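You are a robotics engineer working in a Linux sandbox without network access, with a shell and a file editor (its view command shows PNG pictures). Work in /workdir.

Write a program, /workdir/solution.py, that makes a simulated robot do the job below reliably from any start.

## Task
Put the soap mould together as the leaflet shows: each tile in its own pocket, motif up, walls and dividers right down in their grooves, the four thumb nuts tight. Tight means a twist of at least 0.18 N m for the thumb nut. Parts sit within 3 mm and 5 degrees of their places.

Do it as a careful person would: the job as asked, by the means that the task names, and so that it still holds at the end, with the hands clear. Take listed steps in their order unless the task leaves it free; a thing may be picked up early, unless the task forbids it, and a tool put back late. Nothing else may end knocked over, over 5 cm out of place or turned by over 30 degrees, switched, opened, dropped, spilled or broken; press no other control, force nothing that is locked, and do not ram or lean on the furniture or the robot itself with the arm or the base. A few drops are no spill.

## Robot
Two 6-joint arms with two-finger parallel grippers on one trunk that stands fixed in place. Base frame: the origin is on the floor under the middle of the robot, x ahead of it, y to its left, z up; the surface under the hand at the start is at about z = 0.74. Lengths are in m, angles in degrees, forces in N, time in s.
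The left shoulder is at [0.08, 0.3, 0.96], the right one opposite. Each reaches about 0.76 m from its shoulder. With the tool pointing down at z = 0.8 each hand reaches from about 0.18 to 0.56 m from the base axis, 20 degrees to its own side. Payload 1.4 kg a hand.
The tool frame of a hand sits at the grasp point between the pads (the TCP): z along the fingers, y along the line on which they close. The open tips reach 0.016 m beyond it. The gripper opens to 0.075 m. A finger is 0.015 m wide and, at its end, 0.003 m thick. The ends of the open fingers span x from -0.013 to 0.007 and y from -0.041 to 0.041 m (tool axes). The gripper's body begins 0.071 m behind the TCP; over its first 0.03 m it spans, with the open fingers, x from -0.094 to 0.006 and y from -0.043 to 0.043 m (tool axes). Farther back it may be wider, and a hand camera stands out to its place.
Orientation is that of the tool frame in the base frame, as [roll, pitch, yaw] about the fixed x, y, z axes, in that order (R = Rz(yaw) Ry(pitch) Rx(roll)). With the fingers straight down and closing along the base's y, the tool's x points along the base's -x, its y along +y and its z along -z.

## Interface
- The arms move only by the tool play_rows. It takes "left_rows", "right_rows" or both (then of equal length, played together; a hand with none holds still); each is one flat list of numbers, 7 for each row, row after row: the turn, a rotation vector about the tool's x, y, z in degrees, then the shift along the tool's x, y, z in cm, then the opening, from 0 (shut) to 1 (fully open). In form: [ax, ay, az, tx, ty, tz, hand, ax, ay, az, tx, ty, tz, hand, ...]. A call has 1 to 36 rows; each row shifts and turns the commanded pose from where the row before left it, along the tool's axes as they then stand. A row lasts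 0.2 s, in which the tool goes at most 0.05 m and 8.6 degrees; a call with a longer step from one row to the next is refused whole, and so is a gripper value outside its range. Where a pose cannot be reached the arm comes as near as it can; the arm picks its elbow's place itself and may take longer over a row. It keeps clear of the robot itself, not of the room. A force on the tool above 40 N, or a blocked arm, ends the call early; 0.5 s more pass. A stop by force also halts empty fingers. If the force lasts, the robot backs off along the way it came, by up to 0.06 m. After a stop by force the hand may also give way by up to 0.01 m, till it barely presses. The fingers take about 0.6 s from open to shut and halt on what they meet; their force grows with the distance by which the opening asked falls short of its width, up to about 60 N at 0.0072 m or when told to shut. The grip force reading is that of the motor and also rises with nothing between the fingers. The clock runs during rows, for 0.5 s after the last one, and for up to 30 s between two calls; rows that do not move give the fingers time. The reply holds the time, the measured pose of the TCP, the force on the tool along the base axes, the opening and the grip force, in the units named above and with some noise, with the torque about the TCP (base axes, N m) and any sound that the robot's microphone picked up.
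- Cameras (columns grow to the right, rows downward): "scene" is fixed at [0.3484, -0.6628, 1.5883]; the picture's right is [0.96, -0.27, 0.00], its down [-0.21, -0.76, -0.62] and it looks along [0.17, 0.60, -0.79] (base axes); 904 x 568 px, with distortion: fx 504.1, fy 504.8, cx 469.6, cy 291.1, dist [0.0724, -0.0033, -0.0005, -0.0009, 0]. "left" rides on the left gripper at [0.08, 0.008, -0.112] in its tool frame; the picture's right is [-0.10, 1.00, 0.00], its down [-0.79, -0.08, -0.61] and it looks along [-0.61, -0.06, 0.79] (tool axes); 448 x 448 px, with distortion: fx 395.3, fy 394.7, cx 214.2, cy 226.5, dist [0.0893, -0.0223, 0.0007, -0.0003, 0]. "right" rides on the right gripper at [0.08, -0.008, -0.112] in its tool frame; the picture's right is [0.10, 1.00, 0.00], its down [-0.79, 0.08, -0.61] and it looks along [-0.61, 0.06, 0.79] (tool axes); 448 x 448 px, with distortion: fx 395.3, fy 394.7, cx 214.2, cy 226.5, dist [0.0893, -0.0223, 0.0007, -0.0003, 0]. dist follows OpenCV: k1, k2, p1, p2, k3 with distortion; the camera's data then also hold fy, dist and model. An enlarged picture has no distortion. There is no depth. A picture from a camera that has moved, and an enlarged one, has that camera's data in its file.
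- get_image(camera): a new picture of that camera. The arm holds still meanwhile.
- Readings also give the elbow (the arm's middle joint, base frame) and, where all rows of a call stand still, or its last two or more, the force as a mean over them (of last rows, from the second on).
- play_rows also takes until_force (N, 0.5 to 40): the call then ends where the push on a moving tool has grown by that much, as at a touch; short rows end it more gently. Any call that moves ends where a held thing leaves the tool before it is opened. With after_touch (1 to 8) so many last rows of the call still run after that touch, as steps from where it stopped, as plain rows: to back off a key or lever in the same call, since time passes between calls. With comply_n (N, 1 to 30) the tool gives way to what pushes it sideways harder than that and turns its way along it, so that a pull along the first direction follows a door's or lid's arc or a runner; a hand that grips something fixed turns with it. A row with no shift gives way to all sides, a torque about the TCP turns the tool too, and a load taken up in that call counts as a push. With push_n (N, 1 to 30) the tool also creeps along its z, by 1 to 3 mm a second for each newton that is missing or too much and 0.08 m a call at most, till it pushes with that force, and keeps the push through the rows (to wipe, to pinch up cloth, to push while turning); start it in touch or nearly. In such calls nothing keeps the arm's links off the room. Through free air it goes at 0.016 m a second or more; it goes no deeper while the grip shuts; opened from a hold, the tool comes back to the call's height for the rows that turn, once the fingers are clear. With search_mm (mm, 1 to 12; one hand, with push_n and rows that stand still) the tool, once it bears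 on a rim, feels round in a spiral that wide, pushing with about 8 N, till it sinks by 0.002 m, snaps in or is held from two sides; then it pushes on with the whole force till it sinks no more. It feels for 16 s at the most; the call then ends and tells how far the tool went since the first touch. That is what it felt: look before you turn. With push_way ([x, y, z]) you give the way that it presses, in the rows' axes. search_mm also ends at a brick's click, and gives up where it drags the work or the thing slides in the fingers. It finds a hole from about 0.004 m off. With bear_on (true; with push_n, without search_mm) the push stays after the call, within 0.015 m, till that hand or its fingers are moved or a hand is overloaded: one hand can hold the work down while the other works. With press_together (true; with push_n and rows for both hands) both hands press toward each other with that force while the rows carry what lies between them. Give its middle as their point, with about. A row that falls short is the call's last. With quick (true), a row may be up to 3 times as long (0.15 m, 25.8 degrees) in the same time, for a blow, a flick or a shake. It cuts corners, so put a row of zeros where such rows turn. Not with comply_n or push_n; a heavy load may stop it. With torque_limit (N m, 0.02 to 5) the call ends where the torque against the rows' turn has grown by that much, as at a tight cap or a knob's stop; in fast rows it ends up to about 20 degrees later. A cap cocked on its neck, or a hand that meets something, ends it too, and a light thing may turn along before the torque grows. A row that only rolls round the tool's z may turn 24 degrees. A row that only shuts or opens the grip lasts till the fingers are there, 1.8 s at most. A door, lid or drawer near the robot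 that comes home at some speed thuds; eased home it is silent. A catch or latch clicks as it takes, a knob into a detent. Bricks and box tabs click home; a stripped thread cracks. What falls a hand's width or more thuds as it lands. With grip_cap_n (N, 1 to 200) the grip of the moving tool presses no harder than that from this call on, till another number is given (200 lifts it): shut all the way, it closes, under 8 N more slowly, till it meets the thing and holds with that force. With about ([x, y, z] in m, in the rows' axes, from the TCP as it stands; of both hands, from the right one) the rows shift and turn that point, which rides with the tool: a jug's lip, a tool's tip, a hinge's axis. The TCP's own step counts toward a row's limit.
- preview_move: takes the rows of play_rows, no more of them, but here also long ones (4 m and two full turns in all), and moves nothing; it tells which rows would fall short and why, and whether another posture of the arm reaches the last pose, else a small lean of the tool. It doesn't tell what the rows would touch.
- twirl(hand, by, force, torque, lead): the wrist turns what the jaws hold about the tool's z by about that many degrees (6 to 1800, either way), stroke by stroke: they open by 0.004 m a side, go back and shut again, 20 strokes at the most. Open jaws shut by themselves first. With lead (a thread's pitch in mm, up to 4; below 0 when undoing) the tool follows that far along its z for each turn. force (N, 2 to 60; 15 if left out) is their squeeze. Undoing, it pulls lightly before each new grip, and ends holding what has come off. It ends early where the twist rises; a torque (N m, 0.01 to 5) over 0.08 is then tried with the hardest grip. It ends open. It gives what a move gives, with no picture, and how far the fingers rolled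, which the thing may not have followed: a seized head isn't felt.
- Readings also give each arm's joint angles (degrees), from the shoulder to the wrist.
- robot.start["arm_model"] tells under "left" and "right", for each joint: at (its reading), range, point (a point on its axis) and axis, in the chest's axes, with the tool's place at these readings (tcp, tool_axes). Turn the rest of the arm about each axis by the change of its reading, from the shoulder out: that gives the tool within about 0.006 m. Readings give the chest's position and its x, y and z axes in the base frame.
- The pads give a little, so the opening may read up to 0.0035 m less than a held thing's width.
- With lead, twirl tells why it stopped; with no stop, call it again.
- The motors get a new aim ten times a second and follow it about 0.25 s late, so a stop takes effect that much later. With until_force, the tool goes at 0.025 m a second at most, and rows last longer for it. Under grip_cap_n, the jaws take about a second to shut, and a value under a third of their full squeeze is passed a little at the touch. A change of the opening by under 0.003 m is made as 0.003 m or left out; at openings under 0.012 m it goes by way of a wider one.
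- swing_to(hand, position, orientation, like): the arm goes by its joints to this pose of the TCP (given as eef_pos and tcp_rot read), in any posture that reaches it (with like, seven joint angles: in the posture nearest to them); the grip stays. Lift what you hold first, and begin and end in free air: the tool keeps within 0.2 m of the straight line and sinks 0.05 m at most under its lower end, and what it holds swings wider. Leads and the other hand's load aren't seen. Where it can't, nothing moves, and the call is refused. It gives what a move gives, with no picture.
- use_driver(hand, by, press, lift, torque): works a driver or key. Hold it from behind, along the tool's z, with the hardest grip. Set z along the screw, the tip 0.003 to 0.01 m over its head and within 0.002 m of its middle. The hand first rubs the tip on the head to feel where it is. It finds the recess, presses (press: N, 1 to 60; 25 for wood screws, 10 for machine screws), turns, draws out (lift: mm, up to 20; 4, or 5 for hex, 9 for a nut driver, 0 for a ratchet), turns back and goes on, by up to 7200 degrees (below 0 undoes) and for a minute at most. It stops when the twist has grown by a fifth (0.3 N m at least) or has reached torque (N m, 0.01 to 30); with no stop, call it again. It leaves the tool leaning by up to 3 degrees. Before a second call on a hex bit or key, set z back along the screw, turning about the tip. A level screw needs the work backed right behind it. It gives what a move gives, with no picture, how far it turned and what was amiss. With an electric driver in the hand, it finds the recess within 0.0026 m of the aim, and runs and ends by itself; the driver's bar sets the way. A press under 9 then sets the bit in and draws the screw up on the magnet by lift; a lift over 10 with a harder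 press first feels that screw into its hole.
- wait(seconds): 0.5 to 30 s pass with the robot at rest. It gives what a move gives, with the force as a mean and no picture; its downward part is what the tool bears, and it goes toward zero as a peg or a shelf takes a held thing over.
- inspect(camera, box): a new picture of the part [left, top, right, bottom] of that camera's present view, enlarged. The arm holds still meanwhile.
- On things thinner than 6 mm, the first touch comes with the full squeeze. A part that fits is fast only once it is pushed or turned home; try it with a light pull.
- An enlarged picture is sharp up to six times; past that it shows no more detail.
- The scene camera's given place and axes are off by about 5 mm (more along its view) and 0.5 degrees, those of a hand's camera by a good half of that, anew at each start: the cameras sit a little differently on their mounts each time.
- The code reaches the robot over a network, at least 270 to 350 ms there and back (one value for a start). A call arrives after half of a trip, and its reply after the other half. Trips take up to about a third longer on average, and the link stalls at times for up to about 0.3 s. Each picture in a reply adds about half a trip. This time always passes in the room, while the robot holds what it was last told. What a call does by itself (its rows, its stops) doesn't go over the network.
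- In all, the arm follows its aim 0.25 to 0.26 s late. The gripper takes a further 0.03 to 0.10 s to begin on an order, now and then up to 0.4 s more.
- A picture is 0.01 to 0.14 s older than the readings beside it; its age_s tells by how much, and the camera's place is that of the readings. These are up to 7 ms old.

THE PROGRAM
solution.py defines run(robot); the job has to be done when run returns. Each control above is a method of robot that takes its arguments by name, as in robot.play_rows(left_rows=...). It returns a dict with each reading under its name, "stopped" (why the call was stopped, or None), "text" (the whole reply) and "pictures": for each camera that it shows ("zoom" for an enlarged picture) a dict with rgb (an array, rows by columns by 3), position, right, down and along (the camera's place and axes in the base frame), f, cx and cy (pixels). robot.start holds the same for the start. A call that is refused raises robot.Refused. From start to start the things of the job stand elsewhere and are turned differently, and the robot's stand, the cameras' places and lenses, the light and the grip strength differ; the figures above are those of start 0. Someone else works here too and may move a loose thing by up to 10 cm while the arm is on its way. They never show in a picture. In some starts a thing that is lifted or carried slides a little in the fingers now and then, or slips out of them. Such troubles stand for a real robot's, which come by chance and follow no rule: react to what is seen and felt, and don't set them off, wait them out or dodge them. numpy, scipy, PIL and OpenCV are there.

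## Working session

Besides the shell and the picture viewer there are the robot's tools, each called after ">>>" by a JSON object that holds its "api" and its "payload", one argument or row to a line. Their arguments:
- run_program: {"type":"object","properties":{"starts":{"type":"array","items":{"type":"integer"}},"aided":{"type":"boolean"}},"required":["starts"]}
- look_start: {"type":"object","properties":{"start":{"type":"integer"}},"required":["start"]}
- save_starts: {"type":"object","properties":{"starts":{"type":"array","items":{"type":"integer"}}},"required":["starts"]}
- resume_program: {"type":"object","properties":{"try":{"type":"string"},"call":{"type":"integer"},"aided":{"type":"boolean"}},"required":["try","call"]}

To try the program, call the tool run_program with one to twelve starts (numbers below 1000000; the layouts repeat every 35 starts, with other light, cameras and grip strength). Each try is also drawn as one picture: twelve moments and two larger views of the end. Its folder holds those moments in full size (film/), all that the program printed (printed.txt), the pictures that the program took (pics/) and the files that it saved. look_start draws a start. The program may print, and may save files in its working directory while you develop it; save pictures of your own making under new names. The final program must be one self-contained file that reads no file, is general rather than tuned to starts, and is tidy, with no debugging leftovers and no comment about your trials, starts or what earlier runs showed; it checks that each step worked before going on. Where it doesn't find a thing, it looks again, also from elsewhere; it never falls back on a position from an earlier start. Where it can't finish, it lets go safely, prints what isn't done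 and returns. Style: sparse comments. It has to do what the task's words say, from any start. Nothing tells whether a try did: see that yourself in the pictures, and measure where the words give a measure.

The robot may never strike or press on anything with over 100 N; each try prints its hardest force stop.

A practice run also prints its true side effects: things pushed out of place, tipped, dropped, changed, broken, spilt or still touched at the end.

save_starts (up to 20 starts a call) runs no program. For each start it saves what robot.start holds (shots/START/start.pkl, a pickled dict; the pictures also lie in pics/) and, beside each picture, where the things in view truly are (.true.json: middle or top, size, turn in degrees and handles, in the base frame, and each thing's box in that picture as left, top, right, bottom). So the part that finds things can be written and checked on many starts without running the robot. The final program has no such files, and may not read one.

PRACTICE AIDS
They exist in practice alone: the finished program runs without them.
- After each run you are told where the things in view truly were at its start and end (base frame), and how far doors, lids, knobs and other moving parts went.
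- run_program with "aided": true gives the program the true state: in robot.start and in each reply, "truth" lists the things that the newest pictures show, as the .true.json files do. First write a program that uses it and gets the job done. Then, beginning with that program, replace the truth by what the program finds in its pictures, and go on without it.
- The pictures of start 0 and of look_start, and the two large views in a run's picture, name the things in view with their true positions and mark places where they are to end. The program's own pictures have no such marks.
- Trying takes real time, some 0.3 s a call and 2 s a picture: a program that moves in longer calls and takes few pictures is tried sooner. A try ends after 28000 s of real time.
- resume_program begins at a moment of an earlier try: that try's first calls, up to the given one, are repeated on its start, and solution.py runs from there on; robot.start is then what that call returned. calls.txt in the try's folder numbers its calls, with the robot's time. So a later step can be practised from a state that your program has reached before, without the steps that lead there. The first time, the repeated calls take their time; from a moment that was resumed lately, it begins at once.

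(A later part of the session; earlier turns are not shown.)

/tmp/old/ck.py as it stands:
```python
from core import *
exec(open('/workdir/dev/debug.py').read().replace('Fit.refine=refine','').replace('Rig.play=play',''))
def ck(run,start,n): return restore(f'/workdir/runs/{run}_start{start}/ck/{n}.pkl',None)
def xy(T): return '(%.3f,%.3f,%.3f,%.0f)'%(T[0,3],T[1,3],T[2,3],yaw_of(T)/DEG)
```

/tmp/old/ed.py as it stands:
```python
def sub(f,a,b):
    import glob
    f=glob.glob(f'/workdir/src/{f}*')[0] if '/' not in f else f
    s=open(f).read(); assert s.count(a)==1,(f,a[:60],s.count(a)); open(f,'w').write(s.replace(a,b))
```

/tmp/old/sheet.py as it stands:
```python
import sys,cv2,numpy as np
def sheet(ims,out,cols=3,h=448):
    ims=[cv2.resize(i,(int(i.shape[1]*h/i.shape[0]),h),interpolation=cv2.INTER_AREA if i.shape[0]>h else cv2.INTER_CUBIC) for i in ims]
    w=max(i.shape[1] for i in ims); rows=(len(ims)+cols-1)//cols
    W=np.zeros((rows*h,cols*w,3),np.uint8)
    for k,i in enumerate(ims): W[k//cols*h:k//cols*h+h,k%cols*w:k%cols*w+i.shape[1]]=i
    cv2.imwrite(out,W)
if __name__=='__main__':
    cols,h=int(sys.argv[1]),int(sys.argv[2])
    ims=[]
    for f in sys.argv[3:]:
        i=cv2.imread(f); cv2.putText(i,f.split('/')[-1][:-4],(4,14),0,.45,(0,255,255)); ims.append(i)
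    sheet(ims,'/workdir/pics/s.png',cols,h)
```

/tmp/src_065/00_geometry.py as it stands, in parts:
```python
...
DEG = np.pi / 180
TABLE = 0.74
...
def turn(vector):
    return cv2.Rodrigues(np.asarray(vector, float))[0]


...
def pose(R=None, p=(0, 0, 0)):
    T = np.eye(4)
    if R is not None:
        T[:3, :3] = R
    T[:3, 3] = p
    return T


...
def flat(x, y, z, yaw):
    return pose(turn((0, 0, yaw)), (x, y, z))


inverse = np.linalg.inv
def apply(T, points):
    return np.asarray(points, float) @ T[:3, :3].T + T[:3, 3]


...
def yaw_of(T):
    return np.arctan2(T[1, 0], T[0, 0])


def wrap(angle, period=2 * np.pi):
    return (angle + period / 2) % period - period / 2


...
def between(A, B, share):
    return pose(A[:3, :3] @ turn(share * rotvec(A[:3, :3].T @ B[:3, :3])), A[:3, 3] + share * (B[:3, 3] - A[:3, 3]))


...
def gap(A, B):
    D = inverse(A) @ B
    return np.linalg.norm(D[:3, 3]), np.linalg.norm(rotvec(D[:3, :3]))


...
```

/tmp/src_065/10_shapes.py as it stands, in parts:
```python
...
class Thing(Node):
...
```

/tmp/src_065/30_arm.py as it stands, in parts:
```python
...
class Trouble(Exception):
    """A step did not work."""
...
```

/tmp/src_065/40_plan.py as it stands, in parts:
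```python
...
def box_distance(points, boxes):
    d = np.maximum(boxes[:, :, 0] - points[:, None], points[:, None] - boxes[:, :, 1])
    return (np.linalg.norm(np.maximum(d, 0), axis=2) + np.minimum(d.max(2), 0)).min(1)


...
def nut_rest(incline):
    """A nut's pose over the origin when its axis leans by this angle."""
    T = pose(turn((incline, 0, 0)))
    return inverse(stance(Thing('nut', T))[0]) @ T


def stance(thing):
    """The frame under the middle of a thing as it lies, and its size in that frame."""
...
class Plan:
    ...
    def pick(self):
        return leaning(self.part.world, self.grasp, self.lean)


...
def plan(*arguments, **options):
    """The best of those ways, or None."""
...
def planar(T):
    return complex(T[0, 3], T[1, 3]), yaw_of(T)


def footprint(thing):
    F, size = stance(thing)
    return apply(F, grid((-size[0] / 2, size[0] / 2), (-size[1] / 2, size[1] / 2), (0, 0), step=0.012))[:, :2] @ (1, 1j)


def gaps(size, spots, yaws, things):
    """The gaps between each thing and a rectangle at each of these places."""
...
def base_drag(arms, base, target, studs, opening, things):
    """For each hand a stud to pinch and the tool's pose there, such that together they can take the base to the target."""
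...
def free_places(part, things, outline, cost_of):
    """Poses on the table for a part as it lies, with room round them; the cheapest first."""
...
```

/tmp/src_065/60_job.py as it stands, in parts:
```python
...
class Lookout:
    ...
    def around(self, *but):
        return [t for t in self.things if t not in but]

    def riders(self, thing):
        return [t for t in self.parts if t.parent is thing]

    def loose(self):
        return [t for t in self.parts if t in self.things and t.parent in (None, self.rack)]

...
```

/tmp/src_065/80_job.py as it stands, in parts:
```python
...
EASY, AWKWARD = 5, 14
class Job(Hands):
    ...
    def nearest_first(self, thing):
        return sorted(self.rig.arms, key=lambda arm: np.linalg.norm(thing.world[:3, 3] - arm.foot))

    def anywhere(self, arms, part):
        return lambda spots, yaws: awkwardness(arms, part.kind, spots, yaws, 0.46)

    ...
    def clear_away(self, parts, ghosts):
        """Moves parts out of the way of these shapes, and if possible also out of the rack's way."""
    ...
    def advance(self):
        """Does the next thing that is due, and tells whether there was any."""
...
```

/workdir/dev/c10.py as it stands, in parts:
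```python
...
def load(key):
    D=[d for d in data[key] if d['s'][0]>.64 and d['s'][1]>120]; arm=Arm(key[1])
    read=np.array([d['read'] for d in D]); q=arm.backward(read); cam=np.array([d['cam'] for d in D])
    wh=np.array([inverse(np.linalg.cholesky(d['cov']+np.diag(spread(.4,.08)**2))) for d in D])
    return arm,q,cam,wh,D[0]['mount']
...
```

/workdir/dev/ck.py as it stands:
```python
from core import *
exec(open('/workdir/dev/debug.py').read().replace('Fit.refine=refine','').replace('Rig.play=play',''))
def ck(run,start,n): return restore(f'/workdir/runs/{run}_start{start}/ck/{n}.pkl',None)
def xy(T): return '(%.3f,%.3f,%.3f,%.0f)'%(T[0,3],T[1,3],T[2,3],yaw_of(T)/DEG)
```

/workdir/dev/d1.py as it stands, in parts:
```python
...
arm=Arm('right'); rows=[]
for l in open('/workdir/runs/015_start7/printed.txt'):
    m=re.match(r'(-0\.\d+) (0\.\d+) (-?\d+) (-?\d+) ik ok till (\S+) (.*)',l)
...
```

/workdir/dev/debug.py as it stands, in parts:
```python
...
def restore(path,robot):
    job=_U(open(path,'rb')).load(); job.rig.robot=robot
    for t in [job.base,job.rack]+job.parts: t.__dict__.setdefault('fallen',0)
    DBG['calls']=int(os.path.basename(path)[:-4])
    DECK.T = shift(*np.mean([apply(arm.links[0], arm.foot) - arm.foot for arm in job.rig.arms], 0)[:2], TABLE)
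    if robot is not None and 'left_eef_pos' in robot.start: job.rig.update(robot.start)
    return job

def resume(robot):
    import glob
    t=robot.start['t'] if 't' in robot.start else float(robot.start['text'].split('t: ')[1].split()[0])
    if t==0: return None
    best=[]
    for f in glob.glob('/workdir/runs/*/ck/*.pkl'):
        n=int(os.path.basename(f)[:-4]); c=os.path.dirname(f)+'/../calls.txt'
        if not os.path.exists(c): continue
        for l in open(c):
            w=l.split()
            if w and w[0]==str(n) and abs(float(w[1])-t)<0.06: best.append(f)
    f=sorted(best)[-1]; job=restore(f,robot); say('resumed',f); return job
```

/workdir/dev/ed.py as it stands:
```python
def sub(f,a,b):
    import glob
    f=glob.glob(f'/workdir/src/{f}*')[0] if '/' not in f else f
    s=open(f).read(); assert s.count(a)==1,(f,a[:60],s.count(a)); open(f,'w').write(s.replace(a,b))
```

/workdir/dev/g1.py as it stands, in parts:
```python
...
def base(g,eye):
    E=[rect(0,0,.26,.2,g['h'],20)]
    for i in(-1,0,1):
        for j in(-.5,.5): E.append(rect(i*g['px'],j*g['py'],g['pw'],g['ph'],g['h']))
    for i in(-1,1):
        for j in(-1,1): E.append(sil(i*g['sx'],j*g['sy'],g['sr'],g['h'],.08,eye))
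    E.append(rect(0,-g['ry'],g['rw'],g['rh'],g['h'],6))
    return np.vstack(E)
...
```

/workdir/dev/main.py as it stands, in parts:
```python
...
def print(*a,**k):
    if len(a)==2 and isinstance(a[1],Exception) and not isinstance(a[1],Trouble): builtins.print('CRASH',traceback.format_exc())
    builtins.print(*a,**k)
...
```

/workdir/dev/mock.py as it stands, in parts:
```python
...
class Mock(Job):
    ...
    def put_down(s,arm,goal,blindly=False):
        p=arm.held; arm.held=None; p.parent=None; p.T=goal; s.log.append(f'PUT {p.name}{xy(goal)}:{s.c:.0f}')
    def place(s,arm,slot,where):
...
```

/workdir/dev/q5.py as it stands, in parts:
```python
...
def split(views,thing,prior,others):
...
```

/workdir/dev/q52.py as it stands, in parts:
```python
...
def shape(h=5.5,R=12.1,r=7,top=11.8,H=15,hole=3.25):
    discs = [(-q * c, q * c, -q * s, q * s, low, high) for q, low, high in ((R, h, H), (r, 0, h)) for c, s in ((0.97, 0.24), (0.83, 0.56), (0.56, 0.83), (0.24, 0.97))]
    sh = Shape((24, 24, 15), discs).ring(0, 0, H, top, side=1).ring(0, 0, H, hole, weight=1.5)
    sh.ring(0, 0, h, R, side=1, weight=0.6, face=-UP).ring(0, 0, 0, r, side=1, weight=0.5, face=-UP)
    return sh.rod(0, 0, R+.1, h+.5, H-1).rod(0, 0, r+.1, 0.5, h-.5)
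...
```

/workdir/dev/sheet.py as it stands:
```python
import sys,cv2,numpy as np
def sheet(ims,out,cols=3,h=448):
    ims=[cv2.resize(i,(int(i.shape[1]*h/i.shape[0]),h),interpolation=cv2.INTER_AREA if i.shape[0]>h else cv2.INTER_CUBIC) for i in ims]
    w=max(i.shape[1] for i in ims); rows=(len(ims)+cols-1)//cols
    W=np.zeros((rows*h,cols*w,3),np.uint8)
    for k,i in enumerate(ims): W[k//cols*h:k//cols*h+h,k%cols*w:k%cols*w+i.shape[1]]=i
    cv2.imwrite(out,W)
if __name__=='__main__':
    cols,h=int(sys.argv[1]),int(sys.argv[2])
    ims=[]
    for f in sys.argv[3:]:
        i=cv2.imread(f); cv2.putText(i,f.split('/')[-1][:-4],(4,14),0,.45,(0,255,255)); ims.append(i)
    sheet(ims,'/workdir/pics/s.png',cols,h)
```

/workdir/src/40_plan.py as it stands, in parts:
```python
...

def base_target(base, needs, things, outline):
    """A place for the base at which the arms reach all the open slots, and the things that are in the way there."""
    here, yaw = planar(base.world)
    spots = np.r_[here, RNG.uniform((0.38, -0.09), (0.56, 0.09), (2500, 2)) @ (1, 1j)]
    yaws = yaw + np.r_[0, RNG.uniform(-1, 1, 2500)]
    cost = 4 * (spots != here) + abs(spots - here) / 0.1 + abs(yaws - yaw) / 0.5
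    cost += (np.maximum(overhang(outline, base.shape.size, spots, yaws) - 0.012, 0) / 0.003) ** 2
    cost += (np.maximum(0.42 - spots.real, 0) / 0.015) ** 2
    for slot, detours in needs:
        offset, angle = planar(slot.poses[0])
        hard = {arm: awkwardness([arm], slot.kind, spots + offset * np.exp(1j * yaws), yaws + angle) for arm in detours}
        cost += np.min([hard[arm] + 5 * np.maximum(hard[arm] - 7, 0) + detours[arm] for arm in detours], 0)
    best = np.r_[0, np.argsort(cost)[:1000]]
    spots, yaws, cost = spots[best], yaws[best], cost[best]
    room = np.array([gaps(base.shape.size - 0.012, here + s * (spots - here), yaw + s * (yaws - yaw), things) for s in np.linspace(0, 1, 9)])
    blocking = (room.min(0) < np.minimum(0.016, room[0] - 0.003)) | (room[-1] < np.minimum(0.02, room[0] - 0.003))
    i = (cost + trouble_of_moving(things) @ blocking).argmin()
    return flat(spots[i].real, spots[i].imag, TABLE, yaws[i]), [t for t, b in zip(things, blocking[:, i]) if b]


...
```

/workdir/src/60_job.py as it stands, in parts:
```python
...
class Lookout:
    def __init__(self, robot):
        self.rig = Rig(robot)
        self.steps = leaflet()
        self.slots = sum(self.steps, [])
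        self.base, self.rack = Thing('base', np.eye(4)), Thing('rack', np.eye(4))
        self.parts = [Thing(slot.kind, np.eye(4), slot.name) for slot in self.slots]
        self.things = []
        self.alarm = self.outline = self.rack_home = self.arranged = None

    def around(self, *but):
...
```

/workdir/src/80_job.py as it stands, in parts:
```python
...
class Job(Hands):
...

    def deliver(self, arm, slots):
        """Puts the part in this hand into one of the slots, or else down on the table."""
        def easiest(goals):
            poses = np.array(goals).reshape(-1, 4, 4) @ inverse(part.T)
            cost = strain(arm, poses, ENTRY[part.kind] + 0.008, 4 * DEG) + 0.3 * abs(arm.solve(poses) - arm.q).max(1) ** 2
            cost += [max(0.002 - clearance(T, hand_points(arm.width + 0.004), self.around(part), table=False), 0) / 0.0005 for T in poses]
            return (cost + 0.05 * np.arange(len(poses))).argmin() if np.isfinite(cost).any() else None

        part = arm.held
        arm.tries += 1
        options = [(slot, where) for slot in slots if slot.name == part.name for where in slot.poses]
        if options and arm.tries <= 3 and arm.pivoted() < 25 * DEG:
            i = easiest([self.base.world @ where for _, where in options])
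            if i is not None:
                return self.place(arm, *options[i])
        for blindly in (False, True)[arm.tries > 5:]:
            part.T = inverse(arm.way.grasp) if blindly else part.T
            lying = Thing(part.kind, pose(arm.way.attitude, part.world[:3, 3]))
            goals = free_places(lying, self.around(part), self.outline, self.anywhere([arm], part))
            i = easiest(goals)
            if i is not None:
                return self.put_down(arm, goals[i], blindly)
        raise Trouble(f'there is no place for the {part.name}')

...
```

```bash
cd /workdir/dev && cat > fall.py <<'EOF'
# Monte-Carlo test of the planner: one part lies at a random place and attitude. usage: fall.py kind seed count
from ck import *
import core,mock,glob,collections
kind,seed,count=sys.argv[1],int(sys.argv[2]),int(sys.argv[3])
rng=np.random.default_rng(seed)
class M(Job): pass
for k,v in vars(mock.Mock).items():
    if callable(v): setattr(M,k,v)
def put_down(s,arm,goal,blindly=False):
    p=arm.held; arm.held=None; p.parent=None; p.T=goal
    if p.kind=='nut':
        inc=np.arccos(np.clip(goal[2,2],-1,1))/DEG; ax=goal[:3,2]
        F=flat(*stance(p)[0][:2,3],TABLE,np.arctan2(ax[0],-ax[1]))
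        p.T=F@nut_rest(DEG*(0 if inc<30 else 50 if inc<70 else 90 if inc<95 else 180))
        s.log.append(f'PUT{inc:.0f}{xy(goal)}:{s.c:.0f}')
    else: s.log.append(f'PUT {p.name}{xy(goal)}:{s.c:.0f}')
M.put_down=put_down
def drag_base(s,target):
    height=max([0.062]+[t.T[2,3]+t.shape.size[2]+0.002 for t in s.riders(s.base) if t.kind!='nut'])
    for (nuts,opening),share in itertools.product(((False,0.026),(True,0.042)),(1,.6,.3)):
        goal=between(s.base.world,target,share); studs=[np.r_[sl.poses[0][:2,3],height] for sl in s.steps[-1] if nuts or not sl.part]
        if base_drag(s.rig.arms,s.base,goal,studs,opening,s.around(s.base,*s.riders(s.base))):
            s.log.append(f'BASE>{xy(goal)}'); s.base.T=goal; return
    s.log.append('nodrag')
M.drag_base=drag_base
states=[]
for d in sorted(glob.glob('/workdir/runs/06[35]_start2*')):
    best=None
    for l in open(d+'/printed.txt'):
        if '> pick' in l and (' '+kind+'(' in l or kind=='tile' and ' blue(' in l): best=int(l[1:].split()[0])
    fs=[f for f in glob.glob(d+'/ck/*.pkl') if best and int(f.split('/')[-1][:-4])<=best]
    if fs and '241' not in d and '247' not in d: states.append(max(fs,key=lambda f:int(f.split('/')[-1][:-4])))
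tally=collections.Counter()
for n in range(count):
    f=states[rng.integers(len(states))]; j=restore(f,None); j.__class__=M; j.log=[]
    due=j.due(); c=[t for t in j.loose() if t.kind==kind and any(s.name==t.name for s in due)]
    if not c or any(a.held for a in j.rig.arms): continue
    p=c[0]; p.parent=None; p.fallen=False; p.handled=1; home=planar(p.world)[0] if 'divider' not in kind else planar(j.rack.world)[0]
    while True:
        spot=home+(planar(j.base.world)[0]-home)*rng.random()+complex(*rng.normal(size=2))*(0.07 if kind=='nut' else 0.04)
        inc=rng.choice((0,50,50,90,180)) if kind=='nut' else rng.choice((0,90,-90)) if 'wall' in kind else rng.choice((90,-90)) if 'div' in kind else 0
        T=pose(turn((inc*DEG,0,0))); p.T=flat(spot.real,spot.imag,TABLE,rng.uniform(-3.14,3.14))@inverse(stance(Thing(kind,T))[0])@T
        F,size=stance(p)
        if footprint(p).real.min()>max(j.outline.real.min()-.02,.19) and gaps(size,np.array([spot]),yaw_of(F),[t for t in j.around(p) if t.parent is None]).min()>0.001: break
    start=xy(p.world); room=gaps(size,np.array([spot]),yaw_of(F),[j.base])[0,0]; bad=0; ok='LOOP'; t0=time.time()
    for i in range(40):
        try:
            if p.parent is j.base or not j.advance(): ok='OK'; break
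        except Exception as e:
            bad+=1; j.log.append('!'+str(e)[:12])
            if bad>3: ok='FAIL'; break
    tally[ok]+=1
    if ok!='OK' or os.environ.get('V'): print(ok,f[14:-4].replace('/ck',''),inc,start,'room %.0f'%(room*1e3),'base',xy(j.base.T),' '.join(j.log)[:int(os.environ.get('W',110))],'%.0fs'%(time.time()-t0),flush=True)
print(kind,dict(tally))
EOF
nproc; (for s in 1 2; do OMP_NUM_THREADS=1 OPENBLAS_NUM_THREADS=1 timeout 400 python fall.py nut $s 70 > /tmp/f$s.txt 2>&1 & done; wait); cat /tmp/f1.txt /tmp/f2.txt
```

```text
2
LOOP 065_start256/621 180 (0.482,0.180,0.755,-86) room 51 base (0.445,-0.017,0.740,-85) nL0/216 nR2/144 nR0/234 PUT100(0.461,0.211,0.755,-14):5 PUT180(0.393,0.295,0.755,-7):0 PUT100(0.435,0.306,0.75 8s
LOOP 065_start252/768 180 (0.309,-0.154,0.755,-102) room 2 base (0.431,-0.028,0.740,86) nR1/234 PUT110(0.331,-0.267,0.757,-174):5 PUT100(0.331,-0.359,0.755,-166):5 PUT100(0.350,-0.373,0.755,-179):5  9s
LOOP 063_start245/962 180 (0.359,-0.148,0.755,119) room 12 base (0.450,0.019,0.740,-84) PUT100(0.435,-0.213,0.755,-9):9 PUT100(0.357,-0.223,0.755,33):4 PUT100(0.352,-0.336,0.755,37):5 PUT100(0.330,- 9s
FAIL 063_start246/980 50 (0.571,-0.051,0.746,-87) room 10 base (0.441,-0.043,0.740,-89) SLIDE nut0[2, -5]r0t41 !no hand can  !no hand can  !no hand can  !no hand can  32s
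LOOP 065_start259/862 180 (0.367,0.272,0.755,84) room 52 base (0.403,0.079,0.740,-79) PUT100(0.326,0.320,0.755,-144):5 PUT110(0.421,0.305,0.757,9):3 PUT100(0.371,0.348,0.755,-171):6 PUT110(0.350,0 8s
LOOP 065_start259/862 180 (0.387,0.350,0.755,-132) room 123 base (0.403,0.079,0.740,-79) PUT100(0.346,0.338,0.755,-139):4 PUT100(0.357,0.352,0.755,-143):5 PUT100(0.341,0.362,0.755,-120):5 PUT100(0.32 11s
LOOP 063_start245/962 180 (0.306,-0.022,0.755,5) room 35 base (0.450,0.019,0.740,-84) PUT180(0.355,-0.287,0.755,-82):0 PUT110(0.370,-0.292,0.757,-120):3 PUT100(0.407,-0.275,0.755,-144):9 PUT110(0. 10s
LOOP 063_start248/1013 180 (0.338,-0.285,0.755,63) room 80 base (0.431,-0.059,0.740,-90) PUT110(0.441,-0.280,0.757,76):2 PUT180(0.459,-0.310,0.755,84):0 PUT100(0.467,-0.304,0.755,15):5 PUT100(0.439,- 10s
FAIL 063_start240/909 50 (0.291,0.050,0.746,14) room 3 base (0.410,0.029,0.740,-92) SLIDE nut0[-1, 5]r0t50 !no hand can  !no hand can  !no hand can  !no hand can  20s
LOOP 065_start259/862 180 (0.363,0.315,0.755,-10) room 94 base (0.403,0.079,0.740,-79) PUT110(0.418,0.317,0.757,-47):3 PUT100(0.403,0.348,0.755,176):5 PUT110(0.410,0.343,0.757,-46):4 PUT100(0.437,0 9s
LOOP 063_start244/897 180 (0.532,0.377,0.755,-23) room 265 base (0.426,0.002,0.740,-4) PUT110(0.502,0.406,0.757,7):4 PUT110(0.419,0.461,0.757,12):4 PUT100(0.445,0.455,0.755,21):6 PUT110(0.425,0.398 8s
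LOOP 063_start248/1013 180 (0.470,-0.292,0.755,22) room 88 base (0.431,-0.059,0.740,-90) PUT110(0.440,-0.332,0.757,70):2 PUT110(0.516,-0.309,0.757,3):2 PUT180(0.481,-0.302,0.755,124):0 PUT100(0.506,- 10s
FAIL 063_start248/1013 50 (0.552,-0.063,0.746,32) room 11 base (0.431,-0.059,0.740,-90) !no hand can  SLIDE nut0[1, -2]r0t54 SLIDE nut0[0, -2]r0t51 !no hand can  !no hand can  !no hand can  39s
LOOP 063_start242/977 180 (0.549,-0.038,0.755,29) room 3 base (0.434,0.018,0.740,87) SLIDE nut0[3, -13]r0t155 PUT180(0.418,-0.247,0.755,12):0 PUT110(0.430,-0.290,0.757,82):2 PUT110(0.489,-0.266,0 15s
FAIL 063_start246/980 180 (0.326,-0.159,0.755,141) room 4 base (0.441,-0.043,0.740,-89) !no hand can  !no hand can  !no hand can  !no hand can  14s
LOOP 065_start256/621 180 (0.508,0.259,0.755,-122) room 124 base (0.445,-0.017,0.740,-85) nL0/216 nR2/144 nR0/234 PUT110(0.479,0.254,0.757,164):4 PUT100(0.430,0.291,0.755,121):4 PUT100(0.356,0.250,0.7 8s
LOOP 065_start253/845 180 (0.370,-0.263,0.755,-150) room 72 base (0.411,-0.044,0.740,91) PUT100(0.344,-0.293,0.755,112):5 PUT100(0.340,-0.268,0.755,-167):5 PUT100(0.329,-0.260,0.755,52):5 PUT100(0.34 9s
LOOP 065_start259/862 180 (0.478,0.363,0.755,-164) room 122 base (0.403,0.079,0.740,-79) PUT100(0.408,0.411,0.755,111):4 PUT100(0.363,0.414,0.755,151):4 PUT100(0.423,0.466,0.755,-148):5 PUT100(0.356, 10s
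LOOP 063_start240/909 180 (0.265,-0.025,0.755,-65) room 27 base (0.410,0.029,0.740,-92) PUT180(0.338,-0.170,0.755,-56):3 PUT100(0.423,-0.267,0.755,-5):5 PUT100(0.419,-0.277,0.755,-5):6 PUT100(0.418, 11s
FAIL 065_start253/845 180 (0.287,-0.139,0.755,105) room 11 base (0.411,-0.044,0.740,91) !no hand can  !no hand can  !no hand can  !no hand can  42s
LOOP 063_start242/977 180 (0.434,0.202,0.755,130) room 37 base (0.434,0.018,0.740,87) PUT100(0.367,0.294,0.755,-17):5 PUT100(0.427,0.288,0.755,-28):6 PUT100(0.368,0.312,0.755,57):6 PUT100(0.405,0. 11s
FAIL 065_start253/845 180 (0.283,-0.091,0.755,-97) room 15 base (0.411,-0.044,0.740,91) !no hand can  !no hand can  !no hand can  !no hand can  33s
nut {'OK': 48, 'LOOP': 16, 'FAIL': 6}
LOOP 063_start244/897 180 (0.461,0.334,0.755,-144) room 216 base (0.426,0.002,0.740,-4) PUT100(0.448,0.340,0.755,136):5 PUT100(0.411,0.352,0.755,15):4 PUT100(0.363,0.282,0.755,165):5 PUT100(0.326,0. 10s
LOOP 065_start251/1035 180 (0.417,-0.282,0.755,-165) room 90 base (0.387,-0.079,0.740,4) PUT100(0.394,-0.378,0.755,103):4 PUT100(0.342,-0.331,0.755,-170):4 PUT100(0.323,-0.351,0.755,31):6 PUT100(0.32 9s
LOOP 065_start259/862 180 (0.362,0.394,0.755,8) room 174 base (0.403,0.079,0.740,-79) PUT100(0.355,0.432,0.755,9):5 PUT100(0.330,0.432,0.755,-2):5 PUT100(0.361,0.353,0.755,-35):6 PUT100(0.350,0.36 9s
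LOOP 063_start248/1013 180 (0.532,-0.411,0.755,-157) room 206 base (0.431,-0.059,0.740,-90) PUT100(0.434,-0.474,0.755,151):4 PUT100(0.381,-0.469,0.755,65):4 PUT100(0.346,-0.428,0.755,93):4 PUT100(0.366, 10s
LOOP 063_start243/912 180 (0.315,0.083,0.755,71) room 11 base (0.442,0.017,0.740,-88) PUT180(0.363,0.330,0.755,-105):1 PUT100(0.432,0.384,0.755,-131):6 PUT100(0.372,0.413,0.755,-167):6 PUT100(0.36 10s
LOOP 063_start243/912 180 (0.301,-0.127,0.755,-97) room 32 base (0.442,0.017,0.740,-88) PUT100(0.386,-0.264,0.755,135):5 PUT100(0.345,-0.230,0.755,-133):4 PUT100(0.333,-0.235,0.755,-150):5 PUT100(0. 9s
FAIL 063_start249/914 50 (0.288,-0.149,0.746,125) room 25 base (0.439,-0.019,0.740,89) !no hand can  !no hand can  !no hand can  !no hand can  3s
LOOP 065_start252/768 180 (0.283,-0.110,0.755,-107) room 28 base (0.431,-0.028,0.740,86) nR1/234 PUT180(0.363,-0.231,0.755,111):1 PUT100(0.364,-0.317,0.755,-167):5 PUT100(0.388,-0.392,0.755,92):5 PUT 10s
LOOP 065_start254/991 180 (0.601,-0.112,0.755,-163) room 38 base (0.420,-0.031,0.740,179) SLIDE nut0[-5, -7]r0t162 PUT100(0.482,-0.276,0.755,93):4 PUT100(0.415,-0.313,0.755,98):4 PUT100(0.351,-0.320,0 12s
LOOP 065_start253/845 180 (0.326,0.145,0.755,44) room 43 base (0.411,-0.044,0.740,91) PUT100(0.373,0.219,0.755,165):5 PUT180(0.420,0.242,0.755,-7):0 PUT110(0.391,0.266,0.757,69):3 PUT100(0.338,0.3 10s
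LOOP 063_start245/962 180 (0.345,-0.091,0.755,-117) room 1 base (0.450,0.019,0.740,-84) PUT180(0.321,-0.176,0.755,-141):4 PUT100(0.333,-0.246,0.755,72):5 PUT100(0.326,-0.247,0.755,58):5 PUT100(0.343 12s
LOOP 065_start258/918 180 (0.358,0.186,0.755,-87) room 56 base (0.426,0.017,0.740,-1) PUT100(0.353,0.184,0.755,-79):6 PUT180(0.363,0.195,0.755,-77):0 PUT100(0.369,0.217,0.755,-70):7 PUT100(0.375,0 9s
LOOP 065_start251/1035 180 (0.407,-0.348,0.755,54) room 153 base (0.387,-0.079,0.740,4) PUT100(0.359,-0.356,0.755,-148):6 PUT100(0.395,-0.426,0.755,172):6 PUT110(0.392,-0.426,0.757,26):3 PUT100(0.34 9s
LOOP 065_start252/768 180 (0.322,-0.168,0.755,51) room 1 base (0.431,-0.028,0.740,86) nR1/234 PUT180(0.358,-0.236,0.755,127):2 PUT100(0.379,-0.333,0.755,0):5 PUT100(0.344,-0.301,0.755,46):5 PUT100 11s
LOOP 063_start246/980 180 (0.293,-0.149,0.755,18) room 35 base (0.441,-0.043,0.740,-89) PUT180(0.377,-0.314,0.755,-143):0 PUT110(0.365,-0.347,0.757,-106):3 PUT100(0.368,-0.350,0.755,164):5 PUT100(0. 9s
LOOP 063_start249/914 180 (0.255,-0.094,0.755,-80) room 68 base (0.439,-0.019,0.740,89) PUT100(0.335,-0.268,0.755,137):5 PUT100(0.335,-0.263,0.755,-135):5 PUT100(0.340,-0.384,0.755,-156):5 PUT100(0. 9s
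LOOP 065_start259/862 180 (0.330,0.311,0.755,-14) room 96 base (0.403,0.079,0.740,-79) PUT110(0.341,0.284,0.757,-117):3 PUT100(0.344,0.292,0.755,137):6 PUT100(0.342,0.286,0.755,-66):6 PUT110(0.323, 9s
LOOP 063_start243/912 180 (0.299,-0.016,0.755,49) room 28 base (0.442,0.017,0.740,-88) PUT100(0.335,0.249,0.755,-167):5 PUT110(0.363,0.244,0.757,-87):3 PUT100(0.384,0.245,0.755,-176):5 PUT110(0.366 9s
nut {'OK': 52, 'LOOP': 17, 'FAIL': 1}
```

```bash
cd /workdir && sed -i 's/90 if inc<95 else 180/90 if inc<112 else 180/' dev/fall.py && cat > /tmp/e5.py <<'EOF'
from ed import sub
sub('80', '''        places = free_places(Thing('nut', stance(nut)[0]), self.around(nut), self.outline, self.anywhere(self.rig.arms, nut))[::3]
        for incline in [a for a in (0, 10, 20, 90, 100, 110) if a < now - 25] + [now]:
            goals = [T @ nut_rest(incline * DEG) @ flat(0, 0, 0, spin * DEG) for T in places for spin in range(0, 180, 30 if now > 150 else 180)]
            for arm in self.nearest_first(nut):
                way = goals and plan(arm, nut, self.things, goals, 0.012)
                if way and way.cost < 2 * AWKWARD:
                    self.pick(way)
                    self.put_down(arm, way.goal)
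                    return True
        return False
''', '''        level, spins = Thing('nut', stance(nut)[0]), [flat(0, 0, 0, a * DEG) for a in range(0, 180, 30 if now > 150 else 180)]
        places = {arm: free_places(level, self.around(nut), self.outline, self.anywhere([arm], nut), 0)[::2] for arm in self.nearest_first(nut)}
        for incline, arm in itertools.product([a for a in (0, 10, 20, 90, 100, 110) if a < now - 25] + [now], places):
            goals = [T @ nut_rest(incline * DEG) @ spin for T in places[arm] for spin in spins]
            way = goals and plan(arm, nut, self.things, goals, 0.012)
            if way and way.cost < 2 * AWKWARD:
                self.pick(way)
                self.put_down(arm, way.goal)
                return True
        return False
''')
sub('40', 'def free_places(part, things, outline, cost_of):', 'def free_places(part, things, outline, cost_of, cost_of_turning=0.4):')
sub('40', 'cost += 0.4 * wrap(yaws - yaw_of(F)) ** 2', 'cost += cost_of_turning * wrap(yaws - yaw_of(F)) ** 2')
EOF
PYTHONPATH=dev python /tmp/e5.py; cd dev; (for s in 1 2; do OMP_NUM_THREADS=1 OPENBLAS_NUM_THREADS=1 timeout 400 python fall.py nut $s 70 > /tmp/f$s.txt 2>&1 & done; wait); cat /tmp/f1.txt /tmp/f2.txt
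```

```text
FAIL 063_start246/980 50 (0.571,-0.051,0.746,-87) room 10 base (0.441,-0.043,0.740,-89) !no hand can  !no hand can  !no hand can  SLIDE nut0[1, -4]r0t41 !no hand can  34s
FAIL 063_start240/909 50 (0.291,0.050,0.746,14) room 3 base (0.410,0.029,0.740,-92) SLIDE nut0[-1, 6]r0t50 !no hand can  !no hand can  !no hand can  !no hand can  21s
FAIL 065_start253/845 50 (0.260,0.009,0.746,45) room 28 base (0.411,-0.044,0.740,91) !no hand can  !no hand can  !no hand can  !no hand can  23s
FAIL 065_start253/845 180 (0.283,-0.091,0.755,-97) room 15 base (0.411,-0.044,0.740,91) !no hand can  !no hand can  !no hand can  !no hand can  36s
nut {'OK': 66, 'FAIL': 4}
nut {'OK': 70}
```

```bash
cd /workdir && cat > /tmp/e6.py <<'EOF'
from ed import sub
sub('40', '''def base_target(base, needs, things, outline):
    """A place for the base at which the arms reach all the open slots, and the things that are in the way there."""''',
'''def base_target(base, needs, things, outline, shunned=()):
    """A place for the base, well off the shunned parts, at which the arms reach the open slots; and the things in the way."""''')
sub('40', '''    cost += (np.maximum(0.42 - spots.real, 0) / 0.015) ** 2
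    for slot''', '''    cost += (np.maximum(0.42 - spots.real, 0) / 0.015) ** 2
    cost += ((np.maximum(0.08 - gaps(base.shape.size, spots, yaws, shunned), 0) / 0.008) ** 2).sum(0)
    for slot''')
sub('80', '''    def deliver(self, arm, slots):''', '''    def make_room(self, part):
        """Takes the mould away from a part that lies too close beside it, and that part into the open."""
        before, self.arranged = Thing('base', self.base.world), None
        target, blockers = base_target(self.base, [], self.around(self.base, *self.riders(self.base)), self.outline, [part])
        beside = box_distance(apply(inverse(before.world), stance(part)[0][None, :3, 3]), before.shape.hull)[0] > 0
        if beside and gap(target, before.world)[0] > 1e-6 and self.clear_away(blockers, [Thing('base', target)]):
            self.drag_base(target)
            self.clear_away([part], [before])

    def deliver(self, arm, slots):''')
sub('80', '''                self.arranged = None
                raise Trouble(f'no hand''', '''                self.make_room(pairs[0][1])
                raise Trouble(f'no hand''')
EOF
PYTHONPATH=dev python /tmp/e6.py; cd dev; (for s in 1 3; do W=200 OMP_NUM_THREADS=1 OPENBLAS_NUM_THREADS=1 timeout 500 python fall.py nut $s 120 > /tmp/f$s.txt 2>&1 & done; wait); cat /tmp/f1.txt /tmp/f3.txt
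```

```text
nut {'OK': 120}
FAIL 065_start254/991 50 (0.210,-0.081,0.746,-9) room 67 base (0.420,-0.031,0.740,179) !no hand can  !no hand can  !no hand can  !no hand can  18s
nut {'OK': 119, 'FAIL': 1}
```

```bash
cd /workdir; cd dev; export W=170 OMP_NUM_THREADS=1 OPENBLAS_NUM_THREADS=1; ( (timeout 130 python fall.py tile 1 40; timeout 170 python fall.py "long wall" 1 25; timeout 170 python fall.py "cross divider" 1 25) > /tmp/f1.txt 2>&1 & (timeout 130 python fall.py bar 1 30; timeout 170 python fall.py "end wall" 1 25; timeout 170 python fall.py "long divider" 1 25) > /tmp/f2.txt 2>&1; wait); cat /tmp/f1.txt /tmp/f2.txt
```

```text
tile {'OK': 40}
long wall {'OK': 25}
FAIL 063_start242/551 90 (0.647,0.290,0.742,-105) room 94 base (0.433,0.017,0.740,87) !no hand can  !no hand can  !no hand can  !no hand can  9s
cross divider {'OK': 24, 'FAIL': 1}
bar {'OK': 30}
end wall {'OK': 25}
long divider {'OK': 25}
```

```bash
cd /workdir/dev && ls ../runs/040_start90/ck | sort -n | tail -8 | tr '\n' ' '; cat > q64.py <<'EOF'
from ck import *
import glob
for f in sorted(glob.glob('/workdir/runs/040_start90/ck/*.pkl'),key=lambda f:int(f.split('/')[-1][:-4]))[-4:]:
    try:
        j=restore(f,None); print(f,(j.rig.left.q/DEG).round(1))
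    except Exception as e: print(f,e)
st=pickle.load(open('/workdir/shots/0/start.pkl','rb')); print([(j['at'],j['range']) for j in st['arm_model']['left']['joints']] if 'joints' in st['arm_model']['left'] else st['arm_model']['left'])
EOF
python q64.py | cut -c1-600; cd ..; grep -H "out of reach" runs/0[4-6]*/printed.txt | grep -v "meet the other" | grep -v 040_ | sed 's/printed.txt//; s/approached as far as the arm can//; s/(1 is at the shoulder)//g; s/joints allow a turn about the tool.s z of//' | cut -c6-190 | head -20
```

```text
668.pkl 671.pkl 674.pkl 679.pkl 682.pkl 687.pkl 690.pkl 693.pkl /workdir/runs/040_start90/ck/682.pkl [ 51.8  64.5  99.1 -89.3  68.2   6.8]
/workdir/runs/040_start90/ck/687.pkl [ 51.8  64.5  99.1 -89.3  68.2   6.8]
/workdir/runs/040_start90/ck/690.pkl [ 51.8  64.5  99.1 -89.3  68.2   6.8]
/workdir/runs/040_start90/ck/693.pkl [ 51.8  64.5  99.1 -89.3  68.2   6.8]
{'at': [0.93, 12.92, 0.0, 88.63, 78.05, 89.65, 0.71], 'range': [[-148.0, 173.0], [-88.0, 118.0], [0.0, 0.0], [2.0, 175.0], [-88.0, 88.0], [2.0, 178.0], [-118.0, 118.0]], 'point': [[0.06, 0.3, -0.0409], [0.08, 0.2996, 0.0], [0.08, 0.2996, 0.0], [0.139, 0.2987, 0.2573], [0.391, 0.2946, 0.267], [0.431, 0.294, 0.1933], [0.3918, 0.2944, 0.1577]], 'axis': [[0.0, 0.0, -1.0], [0.0163, 0.9999, 0.0], [0.0, 0.0, 0.0], [0.0163, 0.9999, 0.0], [0.0163, 0.9999, 0.0], [0.9998, -0.0163, 0.0069], [-0.0068, 0.0062, 1.0]], 'slides': [False, False, False, False, False, False, False], 'tcp': [0.3487, 0.2937, 0.0264
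041_start90/:[719 1313s] TEXT ['left hand out of reach, : row 2 (row 2: joint 4 at its end ; short by 0.004 m and 17.0 degrees)', "left : [20.0, 0.0]"]
041_start90/:[741 1400s] TEXT ['left hand out of reach, : row 17 (row 17: joint 4 at its end ; short by 0.002 m and 3.0 degrees)', "left : [20.0, 0.0]"]
041_start90/:[742 1406s] TEXT ['left hand out of reach, : row 2 (row 2: joint 4 at its end ; short by 0.013 m and 16.0 degrees)', "left : [20.0, 0.0]"]
041_start96/:[1196 3289s] TEXT ["right hand out of reach, : row 1 (row 1: the arm can't take that pose from this posture; short by 0.0 m and 4.0 degrees)", "right : [120.0, -120.0]"]
041_start99/:[1067 2601s] TEXT ["left hand out of reach, : row 14 (row 14: the arm would meet the robot's body; short by 0.004 m and 4.0 degrees)", "left : [0.0, -70.0]"]
041_start99/:[1069 2603s] TEXT ["left hand out of reach, : row 1 (row 1: the arm would meet the robot's body; short by 0.005 m and 7.0 degrees)", "left : [0.0, -70.0]"]
042_start106/:[783 1604s] TEXT ["left hand out of reach, : row 1 (row 1: the arm can't take that pose from this posture; short by 0.0 m and 3.0 degrees)", "left : [40.0, -20.0]"]
042_start107/:[13 18s] TEXT ["left hand out of reach, : row 33 (row 33: the arm would meet the robot's body; short by 0.014 m and 7.0 degrees)", "left : [0.0, -140.0]"]
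042_start110/:[1342 3084s] TEXT ["left hand out of reach, : row 17 (row 17: the arm would meet the robot's body; short by 0.006 m and 7.0 degrees)", "left : [0.0, -80.0]", 'stops so far
042_start110/:[1344 3090s] TEXT ["left hand out of reach, : row 1 (row 1: the arm would meet the robot's body; short by 0.007 m and 7.0 degrees)", "left : [0.0, -80.0]", 'stops so far: 
042_start110/:[1346 3095s] TEXT ["left hand out of reach, : row 1 (row 1: the arm would meet the robot's body; short by 0.01 m and 7.0 degrees)", "left : [0.0, -80.0]", 'stops so far: 1
042_start110/:[1348 3100s] TEXT ["left hand out of reach, : row 1 (row 1: the arm would meet the robot's body; short by 0.007 m and 7.0 degrees)", "left : [0.0, -80.0]", 'stops so far: 
042_start110/:[1350 3105s] TEXT ["left hand out of reach, : row 1 (row 1: the arm would meet the robot's body; short by 0.003 m and 7.0 degrees)", "left : [0.0, -80.0]", 'stops so far: 
042_start116/:[157 297s] TEXT ["left hand out of reach, : row 1 (row 1: the arm can't take that pose from this posture; short by 0.0 m and 4.0 degrees)", "left : [140.0, -100.0]", "righ
048_start156/:[28 54s] TEXT ["right hand out of reach, : row 13 (row 13: the arm would meet the robot's body; short by 0.003 m and 3.0 degrees)", "right : [40.0, 0.0]"]
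052_start205/:[18 35s] TEXT ["left hand out of reach, : row 18 (row 18: the arm would meet the robot's body; short by 0.004 m and 6.0 degrees)", "left : [100.0, 0.0]"]
052_start205/:[20 38s] TEXT ["left hand out of reach, : row 1 (row 1: the arm would meet the robot's body; short by 0.008 m and 6.0 degrees)", "left : [100.0, 0.0]"]
056_start226/:[596 1835s] TEXT ['left hand out of reach, : row 1 (row 1: joint 4 at its end ; short by 0.008 m and 0.0 degrees)', "left : [80.0, 0.0]"]
056_start226/:[600 1845s] TEXT ['left hand out of reach, : row 1 (row 1: joint 4 at its end ; short by 0.008 m and 0.0 degrees)', "left : [80.0, 0.0]"]
058_start236/:[1159 2379s] TEXT ["right hand out of reach, : row 1 (row 1: the arm can't take that pose from this posture; short by 0.0 m and 3.0 degrees)", "right : [80.0, -150.0]"]
```

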